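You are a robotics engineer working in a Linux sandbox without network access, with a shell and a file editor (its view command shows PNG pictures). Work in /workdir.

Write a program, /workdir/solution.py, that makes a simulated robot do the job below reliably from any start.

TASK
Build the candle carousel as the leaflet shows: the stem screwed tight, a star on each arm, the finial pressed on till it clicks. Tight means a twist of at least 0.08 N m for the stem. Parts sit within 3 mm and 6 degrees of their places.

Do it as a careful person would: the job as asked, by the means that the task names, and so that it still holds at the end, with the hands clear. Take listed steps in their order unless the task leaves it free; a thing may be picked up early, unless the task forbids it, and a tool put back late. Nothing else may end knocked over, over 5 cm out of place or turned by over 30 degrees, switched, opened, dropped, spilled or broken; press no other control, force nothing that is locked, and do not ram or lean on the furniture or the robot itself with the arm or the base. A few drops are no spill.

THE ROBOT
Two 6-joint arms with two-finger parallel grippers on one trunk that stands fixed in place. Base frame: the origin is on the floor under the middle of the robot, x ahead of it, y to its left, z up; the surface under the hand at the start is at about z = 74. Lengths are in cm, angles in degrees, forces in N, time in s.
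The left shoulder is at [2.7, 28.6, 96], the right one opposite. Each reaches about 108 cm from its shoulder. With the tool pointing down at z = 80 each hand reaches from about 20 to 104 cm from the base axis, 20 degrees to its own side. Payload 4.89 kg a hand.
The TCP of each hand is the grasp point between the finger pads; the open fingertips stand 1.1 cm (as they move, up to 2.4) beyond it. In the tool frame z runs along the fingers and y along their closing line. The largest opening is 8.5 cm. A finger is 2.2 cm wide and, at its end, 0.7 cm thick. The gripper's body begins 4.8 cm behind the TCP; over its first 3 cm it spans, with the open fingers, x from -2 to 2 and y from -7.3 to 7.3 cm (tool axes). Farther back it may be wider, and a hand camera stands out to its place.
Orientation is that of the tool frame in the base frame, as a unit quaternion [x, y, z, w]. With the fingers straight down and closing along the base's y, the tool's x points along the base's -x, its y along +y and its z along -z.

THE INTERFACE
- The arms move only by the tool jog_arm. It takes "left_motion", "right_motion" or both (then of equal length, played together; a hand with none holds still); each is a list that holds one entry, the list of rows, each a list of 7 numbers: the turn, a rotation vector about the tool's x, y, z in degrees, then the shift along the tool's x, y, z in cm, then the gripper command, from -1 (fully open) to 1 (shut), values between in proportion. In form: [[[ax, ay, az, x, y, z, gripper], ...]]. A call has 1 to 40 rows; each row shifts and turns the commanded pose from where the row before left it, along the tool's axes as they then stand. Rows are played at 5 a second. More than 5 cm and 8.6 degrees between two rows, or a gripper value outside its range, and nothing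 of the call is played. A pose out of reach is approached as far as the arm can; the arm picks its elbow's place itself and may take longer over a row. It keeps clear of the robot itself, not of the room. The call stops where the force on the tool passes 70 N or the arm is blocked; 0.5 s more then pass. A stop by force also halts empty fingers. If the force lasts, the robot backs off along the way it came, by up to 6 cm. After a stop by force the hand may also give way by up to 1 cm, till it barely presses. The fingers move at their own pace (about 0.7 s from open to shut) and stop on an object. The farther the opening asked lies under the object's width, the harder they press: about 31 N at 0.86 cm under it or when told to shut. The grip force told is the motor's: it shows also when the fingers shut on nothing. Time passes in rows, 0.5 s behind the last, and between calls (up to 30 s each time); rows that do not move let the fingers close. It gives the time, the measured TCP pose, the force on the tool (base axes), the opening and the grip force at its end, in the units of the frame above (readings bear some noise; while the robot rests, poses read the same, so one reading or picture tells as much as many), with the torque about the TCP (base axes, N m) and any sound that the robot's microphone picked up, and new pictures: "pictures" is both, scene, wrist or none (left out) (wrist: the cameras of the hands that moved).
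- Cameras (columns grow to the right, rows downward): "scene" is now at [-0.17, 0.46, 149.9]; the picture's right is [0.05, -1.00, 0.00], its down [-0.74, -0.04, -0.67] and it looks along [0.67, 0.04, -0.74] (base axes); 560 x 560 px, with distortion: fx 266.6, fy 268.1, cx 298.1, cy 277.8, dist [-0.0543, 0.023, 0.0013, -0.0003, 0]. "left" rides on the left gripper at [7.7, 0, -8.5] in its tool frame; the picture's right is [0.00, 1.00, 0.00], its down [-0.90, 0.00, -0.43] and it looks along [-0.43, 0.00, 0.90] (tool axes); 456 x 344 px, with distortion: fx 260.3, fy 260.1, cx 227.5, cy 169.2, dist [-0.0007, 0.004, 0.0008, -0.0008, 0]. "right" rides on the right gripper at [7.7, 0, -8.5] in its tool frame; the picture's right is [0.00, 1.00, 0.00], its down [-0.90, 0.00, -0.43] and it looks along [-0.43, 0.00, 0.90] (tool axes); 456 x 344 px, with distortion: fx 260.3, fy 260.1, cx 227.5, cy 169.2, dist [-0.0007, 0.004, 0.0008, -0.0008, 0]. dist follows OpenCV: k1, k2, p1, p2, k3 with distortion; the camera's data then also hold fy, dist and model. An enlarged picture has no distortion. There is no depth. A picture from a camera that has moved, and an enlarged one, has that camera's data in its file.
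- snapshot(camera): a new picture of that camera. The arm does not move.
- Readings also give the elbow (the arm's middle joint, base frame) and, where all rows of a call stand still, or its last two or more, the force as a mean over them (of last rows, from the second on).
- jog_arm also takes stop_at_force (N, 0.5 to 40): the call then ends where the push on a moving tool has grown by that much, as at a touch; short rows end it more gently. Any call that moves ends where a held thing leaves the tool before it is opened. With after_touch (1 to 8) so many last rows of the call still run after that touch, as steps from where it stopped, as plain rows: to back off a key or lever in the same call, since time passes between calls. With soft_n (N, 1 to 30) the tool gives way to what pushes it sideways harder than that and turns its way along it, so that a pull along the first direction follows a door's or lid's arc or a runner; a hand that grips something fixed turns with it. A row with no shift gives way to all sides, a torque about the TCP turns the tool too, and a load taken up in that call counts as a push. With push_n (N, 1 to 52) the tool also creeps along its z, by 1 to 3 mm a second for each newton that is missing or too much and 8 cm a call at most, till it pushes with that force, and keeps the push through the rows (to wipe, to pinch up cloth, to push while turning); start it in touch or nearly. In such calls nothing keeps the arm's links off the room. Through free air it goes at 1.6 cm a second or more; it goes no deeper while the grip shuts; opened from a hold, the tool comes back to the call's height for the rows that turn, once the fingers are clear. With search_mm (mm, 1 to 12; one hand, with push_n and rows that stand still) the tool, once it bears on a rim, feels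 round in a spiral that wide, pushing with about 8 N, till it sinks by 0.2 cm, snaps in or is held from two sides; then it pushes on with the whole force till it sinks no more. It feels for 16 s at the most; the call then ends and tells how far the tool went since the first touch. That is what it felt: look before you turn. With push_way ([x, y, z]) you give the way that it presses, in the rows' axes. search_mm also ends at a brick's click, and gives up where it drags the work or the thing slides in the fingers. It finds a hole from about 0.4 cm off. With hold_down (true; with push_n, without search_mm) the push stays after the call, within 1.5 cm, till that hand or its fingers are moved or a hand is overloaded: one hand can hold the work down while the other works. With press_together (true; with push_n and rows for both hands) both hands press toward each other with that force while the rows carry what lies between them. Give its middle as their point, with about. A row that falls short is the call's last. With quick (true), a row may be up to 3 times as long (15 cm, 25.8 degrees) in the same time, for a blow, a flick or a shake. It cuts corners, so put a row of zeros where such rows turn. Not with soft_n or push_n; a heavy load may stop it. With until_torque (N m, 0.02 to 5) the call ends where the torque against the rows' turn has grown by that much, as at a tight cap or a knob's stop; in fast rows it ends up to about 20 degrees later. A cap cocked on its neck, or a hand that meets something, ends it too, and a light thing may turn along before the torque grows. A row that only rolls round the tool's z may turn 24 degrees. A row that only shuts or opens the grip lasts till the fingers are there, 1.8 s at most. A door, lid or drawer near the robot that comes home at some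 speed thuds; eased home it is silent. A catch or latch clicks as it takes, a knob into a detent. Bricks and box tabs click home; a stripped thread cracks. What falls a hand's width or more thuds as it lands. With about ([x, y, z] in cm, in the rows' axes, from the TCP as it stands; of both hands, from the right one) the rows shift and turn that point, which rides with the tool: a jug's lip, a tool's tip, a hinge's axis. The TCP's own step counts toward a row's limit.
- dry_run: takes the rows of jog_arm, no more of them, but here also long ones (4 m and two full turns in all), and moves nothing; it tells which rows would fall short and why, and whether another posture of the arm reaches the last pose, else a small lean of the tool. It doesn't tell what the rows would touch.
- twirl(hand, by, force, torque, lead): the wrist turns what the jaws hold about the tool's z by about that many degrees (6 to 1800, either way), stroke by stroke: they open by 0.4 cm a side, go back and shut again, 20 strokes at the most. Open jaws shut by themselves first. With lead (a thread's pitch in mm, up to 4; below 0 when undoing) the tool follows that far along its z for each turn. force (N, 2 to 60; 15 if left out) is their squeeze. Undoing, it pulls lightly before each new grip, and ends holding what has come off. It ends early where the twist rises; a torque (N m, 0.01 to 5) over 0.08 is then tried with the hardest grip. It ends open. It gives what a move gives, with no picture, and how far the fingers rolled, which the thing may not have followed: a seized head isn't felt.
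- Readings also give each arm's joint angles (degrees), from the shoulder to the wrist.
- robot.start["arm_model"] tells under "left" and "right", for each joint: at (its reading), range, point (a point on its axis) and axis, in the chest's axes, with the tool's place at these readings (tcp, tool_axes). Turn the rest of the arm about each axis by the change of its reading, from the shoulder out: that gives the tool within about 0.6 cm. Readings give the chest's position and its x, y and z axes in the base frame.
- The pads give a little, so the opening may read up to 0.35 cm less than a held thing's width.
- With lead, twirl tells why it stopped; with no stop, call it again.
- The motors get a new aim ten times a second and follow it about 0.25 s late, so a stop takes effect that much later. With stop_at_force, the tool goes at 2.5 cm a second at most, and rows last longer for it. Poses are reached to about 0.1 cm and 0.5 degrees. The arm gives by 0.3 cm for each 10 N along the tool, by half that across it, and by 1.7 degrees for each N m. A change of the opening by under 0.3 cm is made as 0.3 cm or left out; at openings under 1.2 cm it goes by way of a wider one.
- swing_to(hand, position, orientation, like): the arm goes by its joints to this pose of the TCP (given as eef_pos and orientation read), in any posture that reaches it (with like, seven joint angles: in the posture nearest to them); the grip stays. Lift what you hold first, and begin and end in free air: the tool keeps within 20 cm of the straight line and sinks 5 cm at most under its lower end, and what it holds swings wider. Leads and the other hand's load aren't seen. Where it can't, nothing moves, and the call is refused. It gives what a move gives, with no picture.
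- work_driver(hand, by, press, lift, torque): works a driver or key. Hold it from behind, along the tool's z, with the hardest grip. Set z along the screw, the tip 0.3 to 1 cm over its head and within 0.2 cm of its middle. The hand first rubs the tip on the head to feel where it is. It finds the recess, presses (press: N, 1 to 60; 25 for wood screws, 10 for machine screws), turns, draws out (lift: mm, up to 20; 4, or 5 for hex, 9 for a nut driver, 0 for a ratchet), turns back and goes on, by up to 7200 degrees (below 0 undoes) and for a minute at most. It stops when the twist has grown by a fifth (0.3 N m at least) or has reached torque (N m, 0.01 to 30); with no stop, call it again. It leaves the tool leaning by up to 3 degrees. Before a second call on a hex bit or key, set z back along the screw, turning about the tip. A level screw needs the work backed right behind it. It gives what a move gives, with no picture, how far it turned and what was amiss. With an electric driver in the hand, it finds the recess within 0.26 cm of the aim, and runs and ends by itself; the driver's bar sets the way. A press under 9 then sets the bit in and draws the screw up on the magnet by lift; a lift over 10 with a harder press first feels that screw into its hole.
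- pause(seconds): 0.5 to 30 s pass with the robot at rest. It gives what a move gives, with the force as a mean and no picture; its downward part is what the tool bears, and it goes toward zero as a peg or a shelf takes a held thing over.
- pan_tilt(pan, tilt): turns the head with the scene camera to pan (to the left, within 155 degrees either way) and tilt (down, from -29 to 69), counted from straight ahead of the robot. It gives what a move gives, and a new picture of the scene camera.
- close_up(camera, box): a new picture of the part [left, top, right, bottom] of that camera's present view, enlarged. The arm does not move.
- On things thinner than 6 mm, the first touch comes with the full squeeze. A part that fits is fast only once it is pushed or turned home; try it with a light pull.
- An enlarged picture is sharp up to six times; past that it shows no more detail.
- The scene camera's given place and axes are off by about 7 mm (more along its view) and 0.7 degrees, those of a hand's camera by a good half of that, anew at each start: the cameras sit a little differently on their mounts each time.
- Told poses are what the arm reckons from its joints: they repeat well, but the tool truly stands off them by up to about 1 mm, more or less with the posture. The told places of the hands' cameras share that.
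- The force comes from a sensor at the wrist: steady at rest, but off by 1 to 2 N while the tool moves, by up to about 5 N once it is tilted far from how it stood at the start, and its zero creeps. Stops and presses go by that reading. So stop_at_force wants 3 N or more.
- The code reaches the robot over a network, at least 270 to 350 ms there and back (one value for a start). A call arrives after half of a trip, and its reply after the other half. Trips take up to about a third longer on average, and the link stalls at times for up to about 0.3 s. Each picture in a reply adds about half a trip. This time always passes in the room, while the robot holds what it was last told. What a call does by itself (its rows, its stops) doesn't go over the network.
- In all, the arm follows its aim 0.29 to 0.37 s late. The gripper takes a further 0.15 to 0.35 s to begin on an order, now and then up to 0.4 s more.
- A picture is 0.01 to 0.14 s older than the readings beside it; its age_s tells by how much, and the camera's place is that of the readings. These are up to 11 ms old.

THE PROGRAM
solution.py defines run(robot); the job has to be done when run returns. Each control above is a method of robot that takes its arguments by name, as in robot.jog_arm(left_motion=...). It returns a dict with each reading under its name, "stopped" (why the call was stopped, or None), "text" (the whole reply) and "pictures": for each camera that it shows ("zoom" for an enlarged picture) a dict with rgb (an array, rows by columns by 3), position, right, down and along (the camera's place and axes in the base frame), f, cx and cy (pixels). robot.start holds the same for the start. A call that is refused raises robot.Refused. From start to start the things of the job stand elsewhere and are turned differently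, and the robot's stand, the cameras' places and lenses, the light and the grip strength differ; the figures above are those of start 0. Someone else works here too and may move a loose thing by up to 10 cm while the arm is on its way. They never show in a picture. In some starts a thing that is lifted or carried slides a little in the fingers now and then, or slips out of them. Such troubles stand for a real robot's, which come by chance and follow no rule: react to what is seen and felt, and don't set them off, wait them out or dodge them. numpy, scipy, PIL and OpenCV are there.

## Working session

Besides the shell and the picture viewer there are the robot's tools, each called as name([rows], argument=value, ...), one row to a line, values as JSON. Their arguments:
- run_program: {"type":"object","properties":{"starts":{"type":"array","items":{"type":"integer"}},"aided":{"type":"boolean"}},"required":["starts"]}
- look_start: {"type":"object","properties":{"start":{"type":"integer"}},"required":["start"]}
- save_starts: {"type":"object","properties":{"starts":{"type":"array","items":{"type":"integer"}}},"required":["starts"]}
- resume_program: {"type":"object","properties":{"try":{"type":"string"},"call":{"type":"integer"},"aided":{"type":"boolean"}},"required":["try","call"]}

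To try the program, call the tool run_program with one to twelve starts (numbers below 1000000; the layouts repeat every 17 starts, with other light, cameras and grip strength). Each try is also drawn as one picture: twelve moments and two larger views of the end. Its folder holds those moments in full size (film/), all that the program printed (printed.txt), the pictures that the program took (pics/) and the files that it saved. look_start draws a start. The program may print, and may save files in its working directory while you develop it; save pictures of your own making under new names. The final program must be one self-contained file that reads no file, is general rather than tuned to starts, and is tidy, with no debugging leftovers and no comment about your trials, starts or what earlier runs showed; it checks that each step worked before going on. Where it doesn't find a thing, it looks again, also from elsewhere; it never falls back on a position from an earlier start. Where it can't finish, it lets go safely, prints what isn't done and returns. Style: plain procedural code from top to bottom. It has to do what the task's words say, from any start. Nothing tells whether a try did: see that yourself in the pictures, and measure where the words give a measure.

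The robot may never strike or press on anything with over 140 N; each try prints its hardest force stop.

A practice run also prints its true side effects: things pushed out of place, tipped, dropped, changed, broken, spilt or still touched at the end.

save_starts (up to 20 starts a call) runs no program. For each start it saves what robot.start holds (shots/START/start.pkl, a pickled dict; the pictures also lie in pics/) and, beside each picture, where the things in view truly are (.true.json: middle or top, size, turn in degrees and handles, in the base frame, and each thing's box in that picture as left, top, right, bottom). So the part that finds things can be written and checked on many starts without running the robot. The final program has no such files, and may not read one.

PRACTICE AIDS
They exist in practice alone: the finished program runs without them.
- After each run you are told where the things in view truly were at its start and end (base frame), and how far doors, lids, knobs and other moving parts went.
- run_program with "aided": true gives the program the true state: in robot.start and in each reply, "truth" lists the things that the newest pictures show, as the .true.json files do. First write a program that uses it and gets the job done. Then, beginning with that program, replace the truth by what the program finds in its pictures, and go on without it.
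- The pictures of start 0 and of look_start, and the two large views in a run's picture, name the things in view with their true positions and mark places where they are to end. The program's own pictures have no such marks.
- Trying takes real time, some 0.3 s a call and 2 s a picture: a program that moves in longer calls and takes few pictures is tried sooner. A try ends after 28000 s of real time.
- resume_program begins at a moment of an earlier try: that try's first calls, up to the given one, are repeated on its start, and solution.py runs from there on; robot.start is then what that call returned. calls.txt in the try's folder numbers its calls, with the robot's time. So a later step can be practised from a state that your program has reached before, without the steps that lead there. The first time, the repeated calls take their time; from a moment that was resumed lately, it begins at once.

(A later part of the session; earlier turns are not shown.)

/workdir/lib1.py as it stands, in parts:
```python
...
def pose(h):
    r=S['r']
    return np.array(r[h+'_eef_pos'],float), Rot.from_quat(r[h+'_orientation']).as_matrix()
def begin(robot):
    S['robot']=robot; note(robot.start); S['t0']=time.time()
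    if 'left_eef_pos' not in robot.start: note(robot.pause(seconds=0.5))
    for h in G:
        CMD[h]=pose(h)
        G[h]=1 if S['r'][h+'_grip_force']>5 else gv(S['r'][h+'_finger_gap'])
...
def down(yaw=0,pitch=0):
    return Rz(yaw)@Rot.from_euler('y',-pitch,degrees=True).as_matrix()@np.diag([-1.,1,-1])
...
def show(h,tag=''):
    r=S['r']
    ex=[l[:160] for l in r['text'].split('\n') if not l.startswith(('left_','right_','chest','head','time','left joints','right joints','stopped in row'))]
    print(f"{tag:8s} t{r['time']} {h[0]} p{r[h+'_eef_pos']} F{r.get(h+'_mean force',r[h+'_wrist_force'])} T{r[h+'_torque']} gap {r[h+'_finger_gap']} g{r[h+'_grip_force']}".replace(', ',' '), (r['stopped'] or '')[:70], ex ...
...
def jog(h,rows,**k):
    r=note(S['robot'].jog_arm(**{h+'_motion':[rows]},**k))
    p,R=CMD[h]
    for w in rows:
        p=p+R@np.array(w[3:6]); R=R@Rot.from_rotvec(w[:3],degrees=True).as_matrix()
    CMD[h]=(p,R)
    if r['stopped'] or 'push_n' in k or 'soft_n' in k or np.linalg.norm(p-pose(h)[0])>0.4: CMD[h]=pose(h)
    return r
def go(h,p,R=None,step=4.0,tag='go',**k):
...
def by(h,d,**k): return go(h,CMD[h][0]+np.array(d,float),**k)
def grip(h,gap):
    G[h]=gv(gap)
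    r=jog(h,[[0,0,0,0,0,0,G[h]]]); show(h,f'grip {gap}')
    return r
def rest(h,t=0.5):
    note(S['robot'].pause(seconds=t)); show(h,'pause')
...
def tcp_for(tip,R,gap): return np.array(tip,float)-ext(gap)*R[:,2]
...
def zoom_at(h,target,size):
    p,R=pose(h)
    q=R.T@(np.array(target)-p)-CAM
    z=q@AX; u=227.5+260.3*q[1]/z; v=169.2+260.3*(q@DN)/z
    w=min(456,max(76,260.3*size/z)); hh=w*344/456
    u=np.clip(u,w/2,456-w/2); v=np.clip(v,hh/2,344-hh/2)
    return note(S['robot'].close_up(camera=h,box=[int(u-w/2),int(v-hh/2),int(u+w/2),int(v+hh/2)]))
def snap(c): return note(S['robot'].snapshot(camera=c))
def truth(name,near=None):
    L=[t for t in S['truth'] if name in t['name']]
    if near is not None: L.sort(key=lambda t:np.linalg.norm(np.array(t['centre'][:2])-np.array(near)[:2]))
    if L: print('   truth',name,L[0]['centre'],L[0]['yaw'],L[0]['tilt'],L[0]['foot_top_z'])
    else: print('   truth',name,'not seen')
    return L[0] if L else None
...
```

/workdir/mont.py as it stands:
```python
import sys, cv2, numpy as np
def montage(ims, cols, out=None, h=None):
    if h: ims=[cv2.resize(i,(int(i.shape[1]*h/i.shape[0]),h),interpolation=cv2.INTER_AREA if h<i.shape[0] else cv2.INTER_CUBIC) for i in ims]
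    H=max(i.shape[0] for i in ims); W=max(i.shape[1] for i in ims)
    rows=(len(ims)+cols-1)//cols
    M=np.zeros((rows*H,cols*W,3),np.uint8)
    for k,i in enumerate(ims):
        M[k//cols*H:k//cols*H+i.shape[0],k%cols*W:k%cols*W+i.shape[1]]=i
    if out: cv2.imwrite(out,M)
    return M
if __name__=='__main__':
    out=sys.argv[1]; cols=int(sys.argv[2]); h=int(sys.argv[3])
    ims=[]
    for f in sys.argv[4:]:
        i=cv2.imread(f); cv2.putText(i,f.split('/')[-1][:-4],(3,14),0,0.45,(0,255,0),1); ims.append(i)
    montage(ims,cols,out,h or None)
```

resume_program(try="runs/008_start0", call=122, aided=true)

```text
start 0: the program ran to its end; ended at 446 s after 123 calls; force stops 0; side effects: none; picture: runs/009_start0/film.png
truly, at the start (base frame, cm): carousel base middle [92.1, -2.8, 75.3], turned -89.0 degrees; red tea light middle [74.1, -16.7, 74.7], turned 152.0 degrees; red tea light middle [79.8, -24.3, 74.7], turned -152.0 degrees; red tea light middle [72.0, -29.3, 74.7], turned 176.0 degrees; three-armed crown middle [80.8, 22.2, 76.1], turned -93.0 degrees; star charm middle [92.9, -17.5, 78.9], turned -175.0 degrees; star charm middle [93.5, -24.5, 78.9], turned -175.0 degrees; star charm middle [94.0, -31.5, 78.9], turned -175.0 degrees; fan wheel middle [83.1, 34.1, 76.4], turned -93.0 degrees; stem middle [81.9, 12.2, 82.7], turned 177.0 degrees; finial middle [78.0, -40.1, 75.3], turned 167.0 degrees; peg board middle [82.5, 23.1, 75.4], turned -93.0 degrees
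truly, at the end (base frame, cm): carousel base middle [72.0, 0.0, 75.3], turned -73.0 degrees; red tea light middle [76.3, 1.3, 76.0], turned 170.0 degrees; red tea light middle [68.7, 3.0, 75.6], turned 165.0 degrees; red tea light middle [70.9, -4.3, 75.6], turned -110.0 degrees; three-armed crown middle [70.7, -0.8, 86.5], turned -58.0 degrees; star charm middle [77.8, -3.1, 84.7], turned -29.0 degrees; star charm middle [71.8, 6.6, 84.7], turned 92.0 degrees; star charm middle [66.5, -3.4, 84.7], turned -149.0 degrees; fan wheel middle [72.0, 0.0, 88.6], turned -103.0 degrees; stem middle [72.0, 0.0, 83.2], turned 177.0 degrees; finial middle [72.0, 0.0, 91.3], turned 170.0 degrees; peg board middle [82.5, 23.2, 75.4], turned -93.0 degrees; star stand middle [93.7, -24.5, 77.6], turned -85.0 degrees
    t425.2 r p[71.85 0.03 93.7] F[0.2 -0.1 -0.2] T[0.0 0.01 -0.02] gap 1.43 g30.7  
creep    t426.4 r p[71.85 0.03 93.66] F[0.1 -0.3 1.8] T[0.02 0.02 -0.03] gap 1.43 g30.6  
      err [-0.15  0.03  0.14] [ 0.02 -0.11  0.15] J [22.7, 42.8, 0.0, 61.0, 103.9, 90.0, 2.5]
creep    t427.6 r p[71.85 0.03 93.66] F[0.0 -0.4 4.6] T[0.02 0.04 -0.03] gap 1.43 g30.8  
      err [-0.15  0.03  0.29] [ 0.02 -0.11  0.15] J [22.7, 42.8, 0.0, 61.1, 103.9, 90.0, 2.5]
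creep    t428.8 r p[71.85 0.03 93.66] F[-0.7 -0.7 8.1] T[0.0 0.02 -0.03] gap 1.43 g30.6  
      err [-0.15  0.03  0.44] [ 0.04 -0.23  0.17] J [22.7, 42.7, 0.0, 61.1, 104.0, 90.1, 2.5]
creep    t429.9 r p[71.86 0.03 93.66] F[-0.9 -0.8 9.7] T[-0.01 0.06 -0.03] gap 1.43 g30.0  
creep    t431.1 r p[71.87 0.01 93.64] F[-2.0 -1.3 12.9] T[-0.02 0.02 -0.06] gap 1.43 g30.8  
      err [ 0.02 -0.02  0.28] [ 0.02 -0.11 -0.02] J [22.7, 42.7, 0.0, 61.2, 104.2, 90.1, 2.5]
creep    t432.3 r p[71.85 0.0 93.56] F[-2.1 -1.5 13.0] T[-0.01 0.09 -0.06] gap 1.43 g31.1  
      err [ 0.   -0.03  0.35] [ 0.02 -0.11 -0.02] J [22.7, 42.8, 0.0, 61.3, 104.3, 90.1, 2.6]
creep    t433.5 r p[71.82 -0.01 93.36] F[-1.8 -1.6 11.8] T[0.01 0.12 0.0] gap 1.43 g30.5  
      err [-0.03 -0.04  0.3 ] [ 0.    0.   -0.02] J [22.7, 42.8, 0.0, 61.5, 104.5, 90.1, 2.5]
creep    t434.7 r p[71.95 -0.0 92.71] F[2.6 0.2 4.0] T[0.03 -0.02 0.0] gap 1.43 g30.9  
      err [ 0.1  -0.03 -0.2 ] [ 0.02 -0.11  0.  ] J [22.7, 43.2, 0.0, 61.8, 105.2, 90.1, 2.5]
creep    t435.9 r p[71.95 -0.0 92.7] F[2.3 0.1 5.9] T[0.02 0.0 0.0] gap 1.43 g31.0  
creep    t437.0 r p[71.95 0.02 92.65] F[1.7 -0.2 9.2] T[0.02 -0.04 0.01] gap 1.43 g30.6  
creep    t438.2 r p[71.95 0.03 92.63] F[1.3 -0.5 11.8] T[0.03 -0.02 0.01] gap 1.43 g30.6  
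creep    t439.4 r p[71.95 0.04 92.61] F[1.2 -0.5 12.8] T[0.01 0.0 0.0] gap 1.43 g30.3  
      err [0.1  0.01 0.3 ] [ 0.04 -0.23  0.  ] J [22.7, 43.2, 0.0, 62.0, 105.6, 90.1, 2.5]
   truth finial [71.9, 0.0, 91.3] 171.0 6 [89.9, 92.7]
grip 3   t442.5 r p[71.97 0.04 92.68] F[0.41 -0.23 0.4] T[0.03 0.04 0.01] gap 2.99 g0.1  
go       t443.9 r p[71.87 -0.0 99.89] F[-0.3 -0.2 -0.6] T[0.02 -0.04 -0.02] gap 2.99 g0.0  
      err [ 0.02 -0.03 -0.42] [ 0.04 -0.23  0.  ] J [22.7, 40.9, 0.0, 55.2, 96.5, 90.1, 2.5]
pause    t445.7 r p[71.87 0.01 99.9] F[-0.16 -0.21 -0.47] T[0.02 -0.01 -0.02] gap 2.99 g0.0  
   truth finial [72.0, 0.0, 91.3] 170.0 0 [90.0, 92.6]
   truth fan [72.0, 0.0, 88.6] -103.0 0 [87.4, 89.8]
   truth crown [70.7, -0.8, 86.5] -58.0 0 [85.6, 87.4]
```

```bash
cd /workdir; grep -v "      err" runs/009_start0/printed.txt | cut -c1-150 | sed 's/ T\[[^]]*\]//' | head -82;  python3 - <<'EOF'
import glob,cv2
from mont import montage
fs=sorted(glob.glob('runs/009_start0/pics/*zoom.png'))
ims=[]
for f in fs:
    i=cv2.imread(f)[::-1,::-1].copy(); cv2.putText(i,f.split('/')[-1][:-4],(3,14),0,0.45,(0,255,0),1); ims.append(i)
print(len(ims))
montage(ims[:4]+ims[6:8]+ims[10:],4,'v/a.png',290)
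EOF
```

```text
   truth star charm [92.9, -17.5, 78.9] -175.0 0 [76.1, 81.7]
go       t274.8 r p[92.48 -17.55 83.22] F[0.2 1.0 -0.1] gap 3.23 g0.1  
grip 0   t276.5 r p[92.48 -17.55 83.22] F[0.19 1.11 -0.1] gap 1.23 g30.7  
lift     t278.3 r p[92.47 -17.55 85.66] F[0.6 0.0 -0.8] gap 1.23 g30.7  
   truth star charm [92.9, -17.5, 81.4] -175.0 0 [78.6, 84.2]
   truth crown [70.7, -0.9, 86.5] -58.0 0 [85.6, 87.4]
   truth star charm [77.8, -3.1, 86.2] -28.0 0 [83.4, 89.0]
creep    t289.0 r p[78.2 -3.25 90.23] F[-0.2 -1.0 0.7] gap 1.23 g30.7  
creep    t290.1 r p[78.2 -3.27 89.94] F[-0.2 -0.7 0.9] gap 1.23 g31.0  
creep    t291.3 r p[78.21 -3.31 89.71] F[0.1 -0.4 0.7] gap 1.23 g31.1  
creep    t292.5 r p[78.2 -3.28 89.48] F[0.1 -0.5 0.7] gap 1.23 g31.0  
creep    t293.7 r p[78.21 -3.27 89.26] F[-0.2 -0.7 0.3] gap 1.23 g30.5  
creep    t294.9 r p[78.21 -3.28 88.98] F[0.0 -0.8 0.1] gap 1.23 g30.6  
creep    t296.1 r p[78.21 -3.29 88.78] F[-0.3 -0.6 0.6] gap 1.23 g31.0  
grip 3   t297.6 r p[78.21 -3.29 88.78] F[0.04 -0.59 0.37] gap 3.04 g0.1  
pause    t300.8 r p[78.12 -3.28 95.75] F[-0.58 -1.06 0.35] gap 3.04 g0.0  
   truth star charm [77.8, -3.1, 84.5] -28.0 2 [81.7, 87.3]
   truth crown [70.7, -0.9, 86.6] -58.0 2 [85.4, 87.7]
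   truth star charm [93.5, -24.5, 78.9] -175.0 0 [76.1, 81.7]
go       t312.5 r p[93.03 -24.47 83.16] F[-0.3 0.6 -0.3] gap 3.04 g0.1  
grip 0   t314.3 r p[93.03 -24.47 83.17] F[-0.18 0.56 -0.21] gap 1.23 g30.4  
lift     t316.1 r p[92.99 -24.48 85.58] F[0.2 0.3 -0.5] gap 1.23 g30.8  
   truth star charm [93.5, -24.5, 81.3] -175.0 1 [78.5, 84.1]
   truth crown [70.7, -0.9, 86.6] -58.0 2 [85.4, 87.7]
   truth star charm [71.7, 6.6, 86.2] 92.0 0 [83.4, 89.0]
creep    t325.1 r p[71.71 7.06 90.19] F[-0.5 -0.4 -0.4] gap 1.23 g30.3  
creep    t326.2 r p[71.71 7.07 89.95] F[0.2 -0.8 0.0] gap 1.23 g30.9  
creep    t327.4 r p[71.71 7.06 89.68] F[0.1 -0.7 -0.5] gap 1.23 g30.8  
creep    t328.6 r p[71.74 7.04 89.46] F[-0.1 -0.5 -0.6] gap 1.23 g30.2  
creep    t329.8 r p[71.74 7.05 89.2] F[-0.4 -0.6 -0.7] gap 1.23 g30.6  
creep    t331.0 r p[71.74 7.06 88.99] F[0.4 -0.6 -0.9] gap 1.23 g30.7  
creep    t332.1 r p[71.73 7.06 88.71] F[-0.1 -0.1 -0.2] gap 1.23 g31.1  
grip 3   t333.8 r p[71.73 7.06 88.7] F[-0.1 0.0 -0.53] gap 3.04 g0.1  
pause    t336.9 r p[71.71 7.05 95.76] F[-0.26 -0.94 -0.54] gap 3.04 g0.0  
   truth star charm [71.7, 6.5, 84.5] 92.0 3 [81.6, 87.4]
   truth crown [70.6, -0.9, 86.6] -58.0 3 [85.4, 87.8]
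   truth star charm [94.0, -31.5, 78.9] -175.0 0 [76.1, 81.7]
go       t347.5 r p[93.54 -31.54 83.22] F[-0.7 0.3 0.1] gap 3.04 g0.0  
grip 0   t349.4 r p[93.46 -31.52 83.2] F[-0.64 -0.03 0.0] gap 1.23 g31.7  
lift     t351.2 r p[93.45 -31.52 85.64] F[0.0 0.5 -0.3] gap 1.23 g30.9  
   truth star charm [94.0, -31.5, 81.4] -176.0 0 [78.6, 84.2]
   truth crown [70.6, -0.9, 86.6] -58.0 3 [85.4, 87.8]
   truth star charm [66.5, -3.4, 86.2] -149.0 0 [83.4, 89.0]
creep    t360.0 r p[65.98 -3.69 90.25] F[0.0 0.3 0.9] gap 1.23 g30.7  
creep    t361.2 r p[66.0 -3.66 90.05] F[-0.5 0.1 0.5] gap 1.23 g30.6  
creep    t362.4 r p[65.97 -3.68 89.73] F[0.0 0.4 1.3] gap 1.23 g31.5  
creep    t363.6 r p[65.95 -3.71 89.58] F[-0.9 0.0 1.4] gap 1.23 g30.8  
creep    t364.8 r p[65.94 -3.7 89.23] F[-0.2 0.3 0.1] gap 1.23 g30.8  
creep    t365.9 r p[65.94 -3.7 89.05] F[-0.5 0.2 0.2] gap 1.23 g30.3  
creep    t367.1 r p[65.92 -3.69 88.75] F[-0.7 -0.2 0.5] gap 1.23 g31.0  
grip 3   t368.7 r p[65.99 -3.71 88.77] F[-0.21 0.36 -0.13] gap 3.04 g0.0  
pause    t371.9 r p[65.95 -3.7 95.78] F[0.23 0.54 -0.76] gap 3.04 g0.1  
   truth star charm [66.5, -3.4, 84.7] -149.0 0 [81.9, 87.4]
   truth crown [70.7, -0.8, 86.5] -58.0 0 [85.6, 87.4]
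   truth fan [83.1, 34.1, 76.4] -93.0 0 [75.2, 77.6]
go       t381.0 l p[82.44 34.15 79.31] F[0.4 -0.6 1.3] gap 2.99 g0.1  
grip 0   t382.6 l p[82.44 34.15 79.32] F[0.36 -0.45 1.3] gap 1.61 g30.5  
lift     t384.6 l p[82.47 34.14 82.3] F[-0.5 -0.1 0.5] gap 1.61 g30.8  
   truth fan [83.1, 34.2, 79.4] -93.0 0 [78.2, 80.6]
   truth fan [72.1, 0.0, 92.3] -103.0 0 [91.0, 93.5]
creep    t391.4 l p[71.43 0.13 94.82] F[-0.3 -0.8 -0.1] gap 1.61 g30.8  
creep    t392.6 l p[71.42 0.12 94.57] F[-0.7 -0.6 0.2] gap 1.61 g30.8  
creep    t393.8 l p[71.42 0.13 94.23] F[0.2 -0.7 0.6] gap 1.61 g30.9  
creep    t394.9 l p[71.41 0.11 93.93] F[1.0 -0.2 0.4] gap 1.61 g30.9  
go       t397.9 l p[71.43 0.09 91.54] F[-0.3 -0.4 1.9] gap 1.61 g30.8 stopped in row 10 (left hand): the force on the tool changed b
grip 3   t399.5 l p[71.43 0.09 91.54] F[-0.05 -0.51 1.2] gap 2.99 g0.1  
pause    t402.7 l p[71.43 0.16 99.55] F[0.0 -0.97 1.16] gap 2.99 g0.1  
   truth fan [72.0, 0.0, 88.6] -103.0 0 [87.4, 89.8]
   truth crown [70.7, -0.8, 86.5] -58.0 0 [85.6, 87.4]
   truth finial [78.0, -40.1, 75.3] 167.0 0 [74.0, 76.6]
go       t413.8 r p[78.06 -40.12 76.98] F[-0.5 -0.1 0.4] gap 3.52 g0.0  
grip 0   t415.5 r p[78.06 -40.12 76.98] F[-0.34 -0.03 0.48] gap 1.43 g31.3  
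lift     t416.7 r p[77.99 -40.11 79.9] F[-0.8 0.0 -0.6] gap 1.43 g30.4  
   truth finial [77.9, -40.1, 78.3] 168.0 1 [77.0, 79.6]
   truth finial [71.8, 0.0, 92.3] 168.0 1 [91.0, 93.6]
creep    t424.0 r p[71.86 0.0 93.87] F[0.0 0.0 0.3] gap 1.43 g31.2  
creep    t425.2 r p[71.85 0.03 93.7] F[0.2 -0.1 -0.2] gap 1.43 g30.7  
creep    t426.4 r p[71.85 0.03 93.66] F[0.1 -0.3 1.8] gap 1.43 g30.6  
creep    t427.6 r p[71.85 0.03 93.66] F[0.0 -0.4 4.6] gap 1.43 g30.8  
creep    t428.8 r p[71.85 0.03 93.66] F[-0.7 -0.7 8.1] gap 1.43 g30.6  
creep    t429.9 r p[71.86 0.03 93.66] F[-0.9 -0.8 9.7] gap 1.43 g30.0  
creep    t431.1 r p[71.87 0.01 93.64] F[-2.0 -1.3 12.9] gap 1.43 g30.8  
21
```

View /workdir/v/a.png

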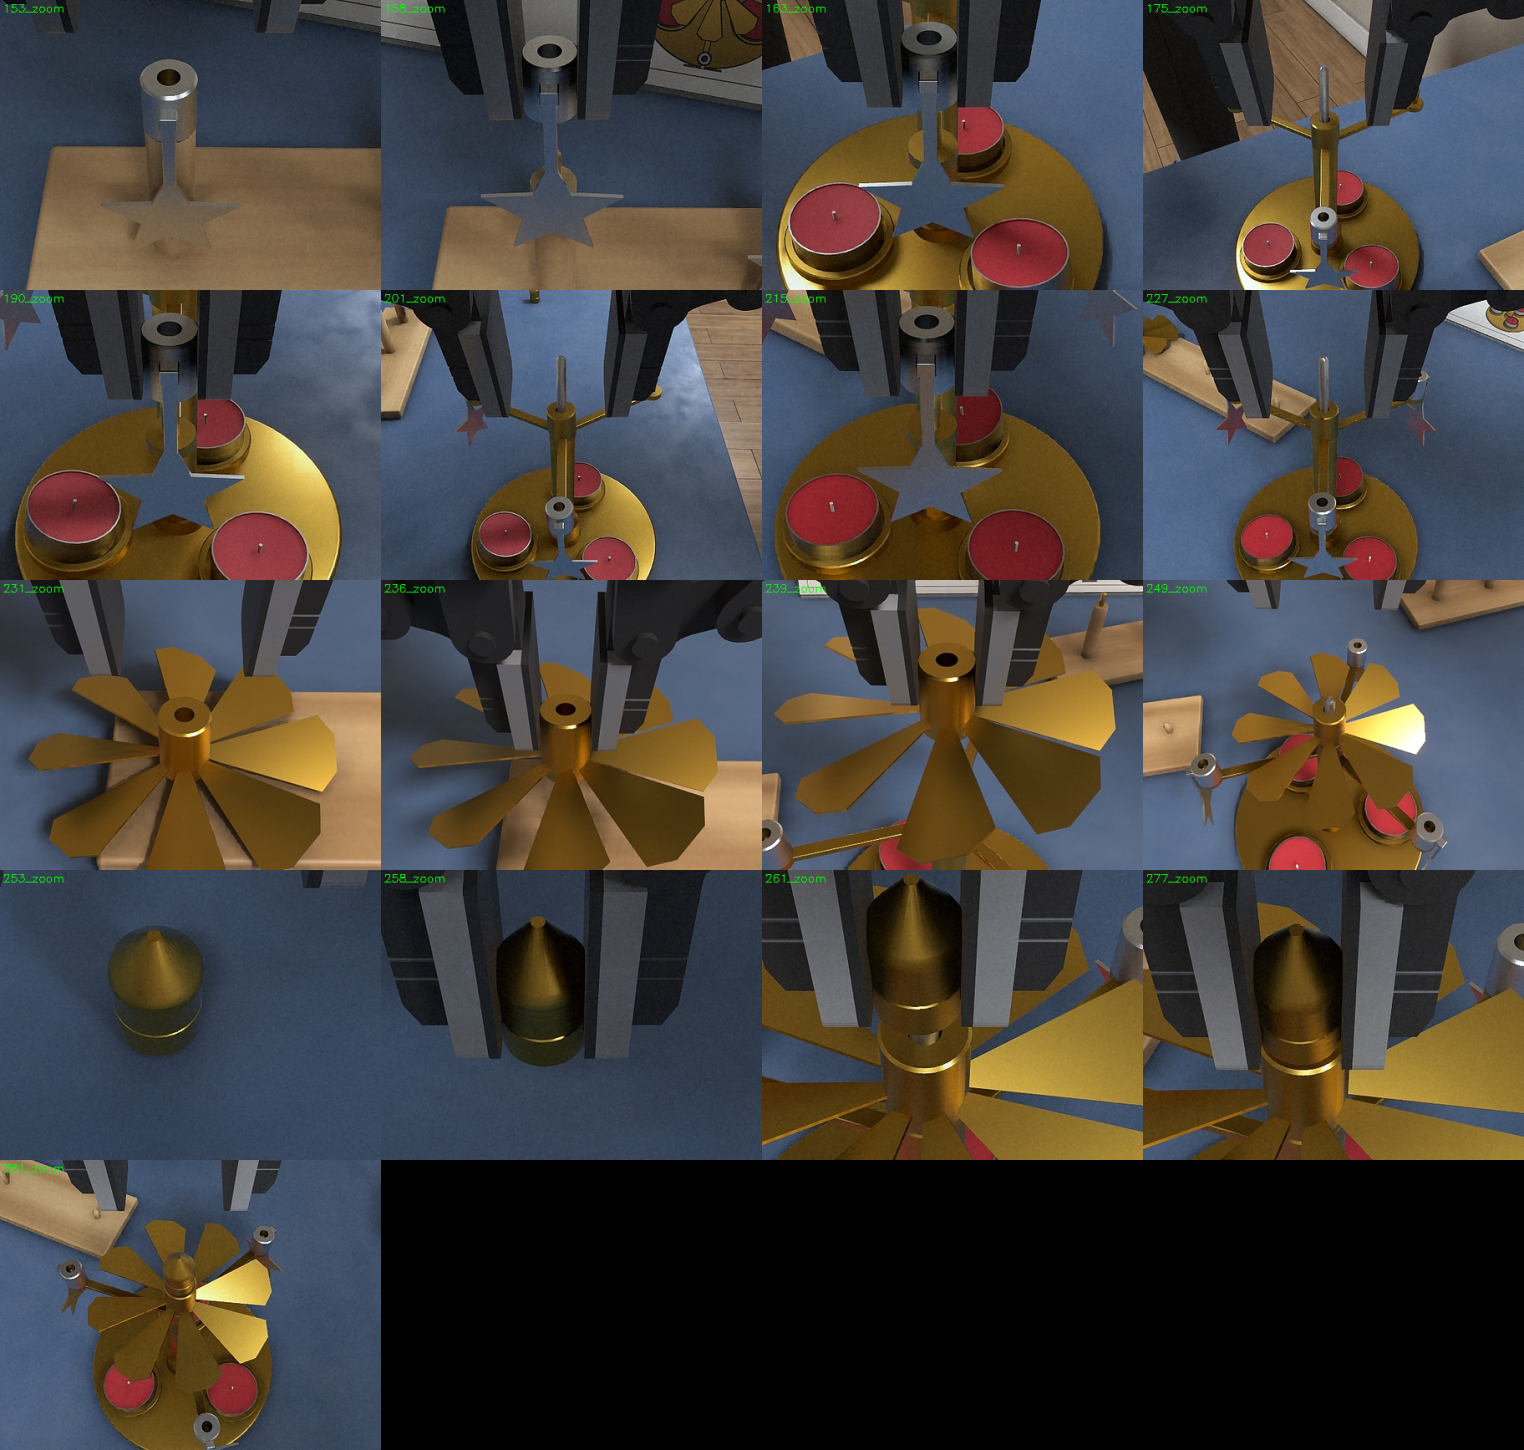

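```bash
cd /workdir; tail -1 runs/009_start0/calls.txt; grep -ci click runs/009_start0/printed.txt
cat lib1.py > solution.py; cat >> solution.py <<'EOF'
def run(robot):
    begin(robot)
    h='right'
    C=np.array([72,0,0.])
    R=down(20,0)
    go(h,tcp_for(C+[0,0,93],R,1.6),R)
    CMD[h]=pose(h)
    go(h,tcp_for(C+[0,0,90.6],R,1.6),R,tag='at')
    grip(h,0); zoom_at(h,C+[0,0,91],6); truth('finial')
    for i in range(10):
        r=jog(h,[[0,0,0,0,0,0.12,1]]); show(h,'push')
        if 'click' in r['text']: print({k:v for k,v in r.items() if not k.startswith(('left','right','truth','text'))})
        if r[h+'_wrist_force'][2]>32: break
    zoom_at(h,C+[0,0,91],6); truth('finial')
    for i in range(9):
        r=jog(h,[[0,0,0,0,0,-0.14,1]]); show(h,'pull')
        if r[h+'_wrist_force'][2]<-4: break
    zoom_at(h,C+[0,0,91],6); truth('finial')
    grip(h,3); by(h,[0,0,8]); rest(h,1); zoom_at(h,C+[0,0,88],20); truth('finial');truth('fan'); truth('crown')
EOF
```

```text
245 446.0 s close_up
0
```

resume_program(try="runs/009_start0", call=245, aided=true)

```text
start 0: the program ran to its end; ended at 480 s after 29 calls; force stops 0; side effects: none; picture: runs/010_start0/film.png
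truly, at the start (base frame, cm): carousel base middle [92.1, -2.8, 75.3], turned -89.0 degrees; red tea light middle [74.1, -16.7, 74.7], turned 152.0 degrees; red tea light middle [79.8, -24.3, 74.7], turned -152.0 degrees; red tea light middle [72.0, -29.3, 74.7], turned 176.0 degrees; three-armed crown middle [80.8, 22.2, 76.1], turned -93.0 degrees; star charm middle [92.9, -17.5, 78.9], turned -175.0 degrees; star charm middle [93.5, -24.5, 78.9], turned -175.0 degrees; star charm middle [94.0, -31.5, 78.9], turned -175.0 degrees; fan wheel middle [83.1, 34.1, 76.4], turned -93.0 degrees; stem middle [81.9, 12.2, 82.7], turned 177.0 degrees; finial middle [78.0, -40.1, 75.3], turned 167.0 degrees; peg board middle [82.5, 23.1, 75.4], turned -93.0 degrees
truly, at the end (base frame, cm): carousel base middle [72.0, 0.0, 75.3], turned -73.0 degrees; red tea light middle [76.3, 1.3, 76.0], turned 170.0 degrees; red tea light middle [68.7, 3.0, 75.6], turned 165.0 degrees; red tea light middle [70.9, -4.3, 75.6], turned -110.0 degrees; three-armed crown middle [70.7, -0.8, 86.5], turned -58.0 degrees; star charm middle [77.8, -3.1, 84.7], turned -29.0 degrees; star charm middle [71.8, 6.6, 84.7], turned 92.0 degrees; star charm middle [66.5, -3.4, 84.7], turned -149.0 degrees; fan wheel middle [72.0, 0.0, 88.6], turned -103.0 degrees; stem middle [72.0, 0.0, 83.2], turned 177.0 degrees; finial middle [72.0, 0.0, 91.3], turned 174.0 degrees; peg board middle [82.5, 23.2, 75.4], turned -93.0 degrees; star stand middle [93.7, -24.5, 77.6], turned -85.0 degrees
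at       t448.7 r p[72.02 -0.08 92.96] F[0.4 -0.2 0.4] T[0.03 0.05 0.0] gap 2.99 g0.0  
grip 0   t450.5 r p[72.0 -0.05 93.0] F[0.27 0.18 0.43] T[0.02 0.1 0.0] gap 1.43 g30.7  
   truth finial [72.0, -0.1, 91.3] 171.0 1 [90.0, 92.7]
push     t452.2 r p[72.0 -0.05 92.98] F[0.1 0.3 2.6] T[0.01 0.05 0.01] gap 1.43 g30.4  
push     t453.4 r p[71.99 -0.04 92.97] F[0.1 0.0 5.0] T[0.03 0.07 0.01] gap 1.43 g30.8  
push     t454.5 r p[72.0 -0.03 92.97] F[-0.1 -0.2 6.8] T[0.04 0.08 0.01] gap 1.43 g30.4  
push     t455.7 r p[71.98 -0.02 92.95] F[-0.4 -0.2 8.7] T[0.01 0.08 0.01] gap 1.43 g30.8  
push     t456.9 r p[71.99 -0.01 92.94] F[-0.8 -0.5 12.1] T[0.02 0.1 0.01] gap 1.43 g31.3  
push     t458.1 r p[72.0 0.0 92.9] F[-0.8 -0.7 13.2] T[0.03 0.1 0.0] gap 1.43 g30.6  
push     t459.2 r p[72.04 -0.01 92.86] F[-1.0 1.1 13.3] T[0.06 0.09 0.0] gap 1.41 g30.8  
push     t460.4 r p[72.04 0.0 92.73] F[-0.7 -0.7 13.0] T[0.07 0.12 0.0] gap 1.43 g30.3  
push     t461.6 r p[72.05 0.0 92.63] F[-1.2 1.0 13.7] T[0.05 0.1 0.0] gap 1.43 g31.4  
push     t462.8 r p[72.02 -0.02 92.51] F[-0.6 1.3 13.8] T[0.0 -0.02 0.0] gap 1.41 g30.8  
   truth finial [72.0, 0.0, 91.3] 176.0 1 [90.0, 92.6]
pull     t464.4 r p[72.04 -0.0 92.51] F[-1.7 -0.1 12.3] T[-0.03 0.01 0.0] gap 1.41 g30.0  
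pull     t465.6 r p[72.04 -0.02 92.52] F[-1.6 1.3 10.5] T[0.02 0.01 -0.01] gap 1.41 g30.8  
pull     t466.8 r p[72.04 -0.0 92.52] F[-0.8 0.1 6.9] T[0.01 0.01 0.0] gap 1.41 g30.9  
pull     t468.0 r p[72.04 -0.0 92.53] F[-0.5 0.3 4.9] T[-0.04 -0.01 0.0] gap 1.41 g30.6  
pull     t469.1 r p[72.03 -0.0 92.53] F[-0.2 0.0 3.4] T[0.01 0.01 0.0] gap 1.41 g30.6  
pull     t470.3 r p[72.02 -0.01 92.62] F[-0.3 0.0 0.9] T[-0.02 -0.01 0.0] gap 1.41 g30.3  
pull     t471.5 r p[72.04 -0.0 92.73] F[-0.1 -0.3 0.4] T[0.05 0.01 -0.01] gap 1.41 g30.9  
pull     t472.7 r p[72.01 -0.02 92.93] F[-0.1 -0.1 0.5] T[0.02 0.0 -0.01] gap 1.41 g31.0  
pull     t473.9 r p[72.04 -0.01 93.03] F[0.0 -0.8 0.4] T[0.11 0.0 -0.01] gap 1.41 g30.6  
   truth finial [72.0, 0.0, 91.8] 176.0 1 [90.5, 93.1]
grip 3   t475.9 r p[72.04 -0.01 93.03] F[-0.02 -0.68 0.35] T[0.11 0.03 -0.01] gap 2.99 g0.0  
pause    t479.1 r p[72.0 -0.03 101.08] F[0.28 -0.25 -0.3] T[0.05 0.08 0.0] gap 2.99 g0.0  
   truth finial [72.0, 0.0, 91.3] 174.0 0 [90.0, 92.6]
   truth fan [72.0, 0.0, 88.6] -103.0 0 [87.4, 89.8]
   truth crown [70.7, -0.8, 86.5] -58.0 0 [85.6, 87.4]
```

```bash
cd /workdir; cat $(ls -d runs/* | tail -1)/printed.txt | cut -c1-320 | head -16
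```

```text
at       t448.7 r p[72.02 -0.08 92.96] F[0.4 -0.2 0.4] T[0.03 0.05 0.0] gap 2.99 g0.0  
grip 0   t450.5 r p[72.0 -0.05 93.0] F[0.27 0.18 0.43] T[0.02 0.1 0.0] gap 1.43 g30.7  
   truth finial [72.0, -0.1, 91.3] 171.0 1 [90.0, 92.7]
push     t452.2 r p[72.0 -0.05 92.98] F[0.1 0.3 2.6] T[0.01 0.05 0.01] gap 1.43 g30.4  
push     t453.4 r p[71.99 -0.04 92.97] F[0.1 0.0 5.0] T[0.03 0.07 0.01] gap 1.43 g30.8  
push     t454.5 r p[72.0 -0.03 92.97] F[-0.1 -0.2 6.8] T[0.04 0.08 0.01] gap 1.43 g30.4  
push     t455.7 r p[71.98 -0.02 92.95] F[-0.4 -0.2 8.7] T[0.01 0.08 0.01] gap 1.43 g30.8  
push     t456.9 r p[71.99 -0.01 92.94] F[-0.8 -0.5 12.1] T[0.02 0.1 0.01] gap 1.43 g31.3  
push     t458.1 r p[72.0 0.0 92.9] F[-0.8 -0.7 13.2] T[0.03 0.1 0.0] gap 1.43 g30.6  
push     t459.2 r p[72.04 -0.01 92.86] F[-1.0 1.1 13.3] T[0.06 0.09 0.0] gap 1.41 g30.8  
push     t460.4 r p[72.04 0.0 92.73] F[-0.7 -0.7 13.0] T[0.07 0.12 0.0] gap 1.43 g30.3  
push     t461.6 r p[72.05 0.0 92.63] F[-1.2 1.0 13.7] T[0.05 0.1 0.0] gap 1.43 g31.4  
push     t462.8 r p[72.02 -0.02 92.51] F[-0.6 1.3 13.8] T[0.0 -0.02 0.0] gap 1.41 g30.8  
   truth finial [72.0, 0.0, 91.3] 176.0 1 [90.0, 92.6]
pull     t464.4 r p[72.04 -0.0 92.51] F[-1.7 -0.1 12.3] T[-0.03 0.01 0.0] gap 1.41 g30.0  
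pull     t465.6 r p[72.04 -0.02 92.52] F[-1.6 1.3 10.5] T[0.02 0.01 -0.01] gap 1.41 g30.8  
```

```bash
cd /workdir; cat lib1.py > solution.py; cat >> solution.py <<'EOF'
def run(robot):
    begin(robot)
    h='right'
    C=np.array([72,0,0.])
    R=down(20,0)
    grip(h,0)
    C=C+0.35*R[:,1]
    go(h,tcp_for(C+[0,0,94],R,0),R)
    CMD[h]=pose(h)
    go(h,tcp_for(C+[0,0,92.3],R,0),R,step=0.15,stop_at_force=3)
    zoom_at(h,C+[0,0,92],6); truth('finial')
    for i in range(16):
        r=jog(h,[[0,0,0,0,0,0.12,1]]); show(h,'push')
        if 'click' in r['text']: print({k:v for k,v in r.items() if not k.startswith(('left','right','truth','text'))})
        if r[h+'_wrist_force'][2]>34: break
    zoom_at(h,C+[0,0,91],6); truth('finial')
    by(h,[0,0,3]); grip(h,3); zoom_at(h,C+[0,0,91],6); truth('finial')
    go(h,tcp_for([72,0,90.6],R,1.6),R,tag='at'); grip(h,0)
    for i in range(4):
        r=jog(h,[[0,0,0,0,0,-0.1,1]]); show(h,'pull')
        if r[h+'_wrist_force'][2]<-4: break
    snap(h); truth('finial')
    grip(h,3); by(h,[0,0,8]); rest(h,1); zoom_at(h,C+[0,0,88],20); truth('finial');truth('fan'); truth('crown')
EOF
```

```text
(no output)
```

resume_program(try="runs/009_start0", call=245, aided=true)

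```text
start 0: the program ran to its end; ended at 489 s after 33 calls; force stops 0; side effects: none; picture: runs/011_start0/film.png
truly, at the start (base frame, cm): carousel base middle [92.1, -2.8, 75.3], turned -89.0 degrees; red tea light middle [74.1, -16.7, 74.7], turned 152.0 degrees; red tea light middle [79.8, -24.3, 74.7], turned -152.0 degrees; red tea light middle [72.0, -29.3, 74.7], turned 176.0 degrees; three-armed crown middle [80.8, 22.2, 76.1], turned -93.0 degrees; star charm middle [92.9, -17.5, 78.9], turned -175.0 degrees; star charm middle [93.5, -24.5, 78.9], turned -175.0 degrees; star charm middle [94.0, -31.5, 78.9], turned -175.0 degrees; fan wheel middle [83.1, 34.1, 76.4], turned -93.0 degrees; stem middle [81.9, 12.2, 82.7], turned 177.0 degrees; finial middle [78.0, -40.1, 75.3], turned 167.0 degrees; peg board middle [82.5, 23.1, 75.4], turned -93.0 degrees
truly, at the end (base frame, cm): carousel base middle [72.0, 0.0, 75.3], turned -73.0 degrees; red tea light middle [76.3, 1.3, 75.9], turned 170.0 degrees; red tea light middle [68.7, 3.0, 75.6], turned 165.0 degrees; red tea light middle [70.9, -4.3, 75.6], turned -110.0 degrees; three-armed crown middle [70.7, -0.8, 86.5], turned -58.0 degrees; star charm middle [77.8, -3.1, 84.7], turned -29.0 degrees; star charm middle [71.8, 6.6, 84.7], turned 92.0 degrees; star charm middle [66.5, -3.4, 84.7], turned -149.0 degrees; fan wheel middle [72.0, 0.0, 88.6], turned -103.0 degrees; stem middle [72.0, 0.0, 83.2], turned 177.0 degrees; finial middle [72.0, 0.0, 91.2], turned 170.0 degrees; peg board middle [82.5, 23.2, 75.4], turned -93.0 degrees; star stand middle [93.7, -24.5, 77.6], turned -85.0 degrees
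0.6 -0.4 5.1] T[0.04 -0.07 -0.01] gap 0.0 g24.9  
push     t456.4 r p[71.92 0.34 95.01] F[-0.7 -0.7 6.9] T[0.06 -0.07 0.0] gap 0.0 g24.6  
push     t457.5 r p[71.95 0.35 95.0] F[-0.9 -0.9 10.4] T[0.05 -0.06 -0.01] gap 0.0 g24.6  
push     t458.7 r p[71.91 0.35 95.0] F[-0.3 -0.7 12.3] T[0.02 -0.04 -0.01] gap 0.0 g25.3  
push     t459.9 r p[71.96 0.37 95.02] F[-0.3 -0.8 13.7] T[0.0 -0.02 0.0] gap 0.0 g25.0  
push     t461.1 r p[71.9 0.34 94.9] F[-1.6 -1.2 14.3] T[-0.06 -0.11 -0.01] gap 0.0 g24.3  ['heard: snap']
push     t462.3 r p[71.91 0.34 94.9] F[-3.1 -1.3 16.4] T[-0.07 -0.11 -0.01] gap 0.0 g24.1  
push     t463.4 r p[71.91 0.34 94.9] F[-3.3 -1.6 18.0] T[-0.07 -0.06 -0.02] gap 0.0 g24.8  
push     t464.6 r p[71.91 0.34 94.89] F[-3.9 -1.6 21.9] T[-0.12 -0.06 -0.02] gap 0.0 g25.1  
push     t465.8 r p[71.91 0.34 94.89] F[-4.3 -1.8 23.6] T[-0.13 -0.07 -0.02] gap 0.0 g24.6  
push     t467.0 r p[71.91 0.34 94.89] F[-4.5 -2.1 25.3] T[-0.12 -0.04 -0.02] gap 0.0 g24.4  
push     t468.1 r p[71.91 0.35 94.89] F[-4.7 -2.2 27.0] T[-0.14 -0.05 -0.03] gap 0.0 g24.2  
push     t469.3 r p[71.91 0.35 94.88] F[-5.0 -2.3 29.1] T[-0.15 -0.02 -0.02] gap 0.0 g24.5  
push     t470.5 r p[71.91 0.35 94.88] F[-5.5 -2.6 32.5] T[-0.17 -0.03 -0.02] gap 0.0 g25.1  
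push     t471.7 r p[71.9 0.35 94.88] F[-3.3 -2.3 33.8] T[-0.15 -0.1 -0.02] gap 0.0 g24.8  
   truth finial [72.0, 0.0, 91.2] 170.0 0 [89.9, 92.5]
go       t473.3 r p[71.95 0.32 96.1] F[1.0 -0.6 -0.4] T[0.09 0.16 0.0] gap 0.0 g24.5  
      err [ 0.04 -0.03 -1.43] [ 0.03  0.47 -0.  ] J [22.9, 42.5, 0.0, 57.7, 100.1, 90.3, 3.1]
grip 3   t474.9 r p[71.94 0.32 96.12] F[0.93 -0.63 -0.14] T[0.1 0.14 0.0] gap 2.99 g0.1  
   truth finial [72.0, 0.0, 91.2] 170.0 0 [89.9, 92.5]
at       t476.6 r p[71.93 -0.03 92.99] F[-0.1 -0.8 0.8] T[0.11 -0.01 0.0] gap 2.99 g0.2  
grip 0   t478.4 r p[71.93 -0.04 93.0] F[0.02 -0.45 1.21] T[0.12 0.01 0.0] gap 1.43 g30.6  
pull     t480.5 r p[71.93 -0.04 93.0] F[0.1 -0.5 -1.4] T[0.12 0.03 -0.01] gap 1.43 g30.4  
pull     t481.6 r p[71.94 -0.03 93.0] F[-0.3 -0.5 -4.6] T[0.09 0.01 -0.01] gap 1.43 g30.8  
   truth finial [72.0, 0.0, 91.2] 170.0 0 [89.9, 92.5]
grip 3   t485.0 r p[71.93 -0.01 92.9] F[-0.17 -0.68 0.68] T[0.08 -0.01 -0.02] gap 2.99 g0.1  
pause    t488.2 r p[71.93 -0.02 101.15] F[-0.53 -0.3 -0.34] T[0.04 -0.06 0.0] gap 2.99 g0.0  
   truth finial [72.0, 0.0, 91.2] 170.0 0 [89.9, 92.5]
   truth fan [72.0, 0.0, 88.6] -103.0 0 [87.4, 89.8]
   truth crown [70.7, -0.8, 86.5] -58.0 0 [85.6, 87.4]
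```

```bash
cd /workdir; cat $(ls -d runs/* | tail -1)/printed.txt | cut -c1-320 | head -12
```

```text
grip 0   t448.0 r p[71.88 0.02 99.91] F[-0.55 -0.09 -0.08] T[0.02 -0.1 -0.02] gap 0.0 g24.7  
go       t452.3 r p[71.9 0.33 95.03] F[-0.4 -0.3 1.6] T[0.06 -0.06 0.0] gap 0.0 g25.3 stopped in row 12 (right hand): the force on the tool changed by as mu 
   truth finial [72.0, 0.0, 91.3] 170.0 0 [90.0, 92.6]
push     t454.0 r p[71.9 0.33 95.02] F[-0.4 -0.5 3.0] T[0.06 -0.06 -0.01] gap 0.0 g24.6  
push     t455.2 r p[71.91 0.33 95.02] F[-0.6 -0.4 5.1] T[0.04 -0.07 -0.01] gap 0.0 g24.9  
push     t456.4 r p[71.92 0.34 95.01] F[-0.7 -0.7 6.9] T[0.06 -0.07 0.0] gap 0.0 g24.6  
push     t457.5 r p[71.95 0.35 95.0] F[-0.9 -0.9 10.4] T[0.05 -0.06 -0.01] gap 0.0 g24.6  
push     t458.7 r p[71.91 0.35 95.0] F[-0.3 -0.7 12.3] T[0.02 -0.04 -0.01] gap 0.0 g25.3  
push     t459.9 r p[71.96 0.37 95.02] F[-0.3 -0.8 13.7] T[0.0 -0.02 0.0] gap 0.0 g25.0  
push     t461.1 r p[71.9 0.34 94.9] F[-1.6 -1.2 14.3] T[-0.06 -0.11 -0.01] gap 0.0 g24.3  ['heard: snap']
push     t462.3 r p[71.91 0.34 94.9] F[-3.1 -1.3 16.4] T[-0.07 -0.11 -0.01] gap 0.0 g24.1  
push     t463.4 r p[71.91 0.34 94.9] F[-3.3 -1.6 18.0] T[-0.07 -0.06 -0.02] gap 0.0 g24.8  
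```

```bash
cd /workdir
ls runs/006_start0/pics/*right.png; python3 mont.py v/a.png 3 0 runs/006_start0/pics/0[0-3]*_right.png
```

```text
runs/006_start0/pics/000_right.png
runs/006_start0/pics/022_right.png
runs/006_start0/pics/024_right.png
runs/006_start0/pics/027_right.png
runs/006_start0/pics/029_right.png
runs/006_start0/pics/031_right.png
runs/006_start0/pics/038_right.png
runs/006_start0/pics/047_right.png
```

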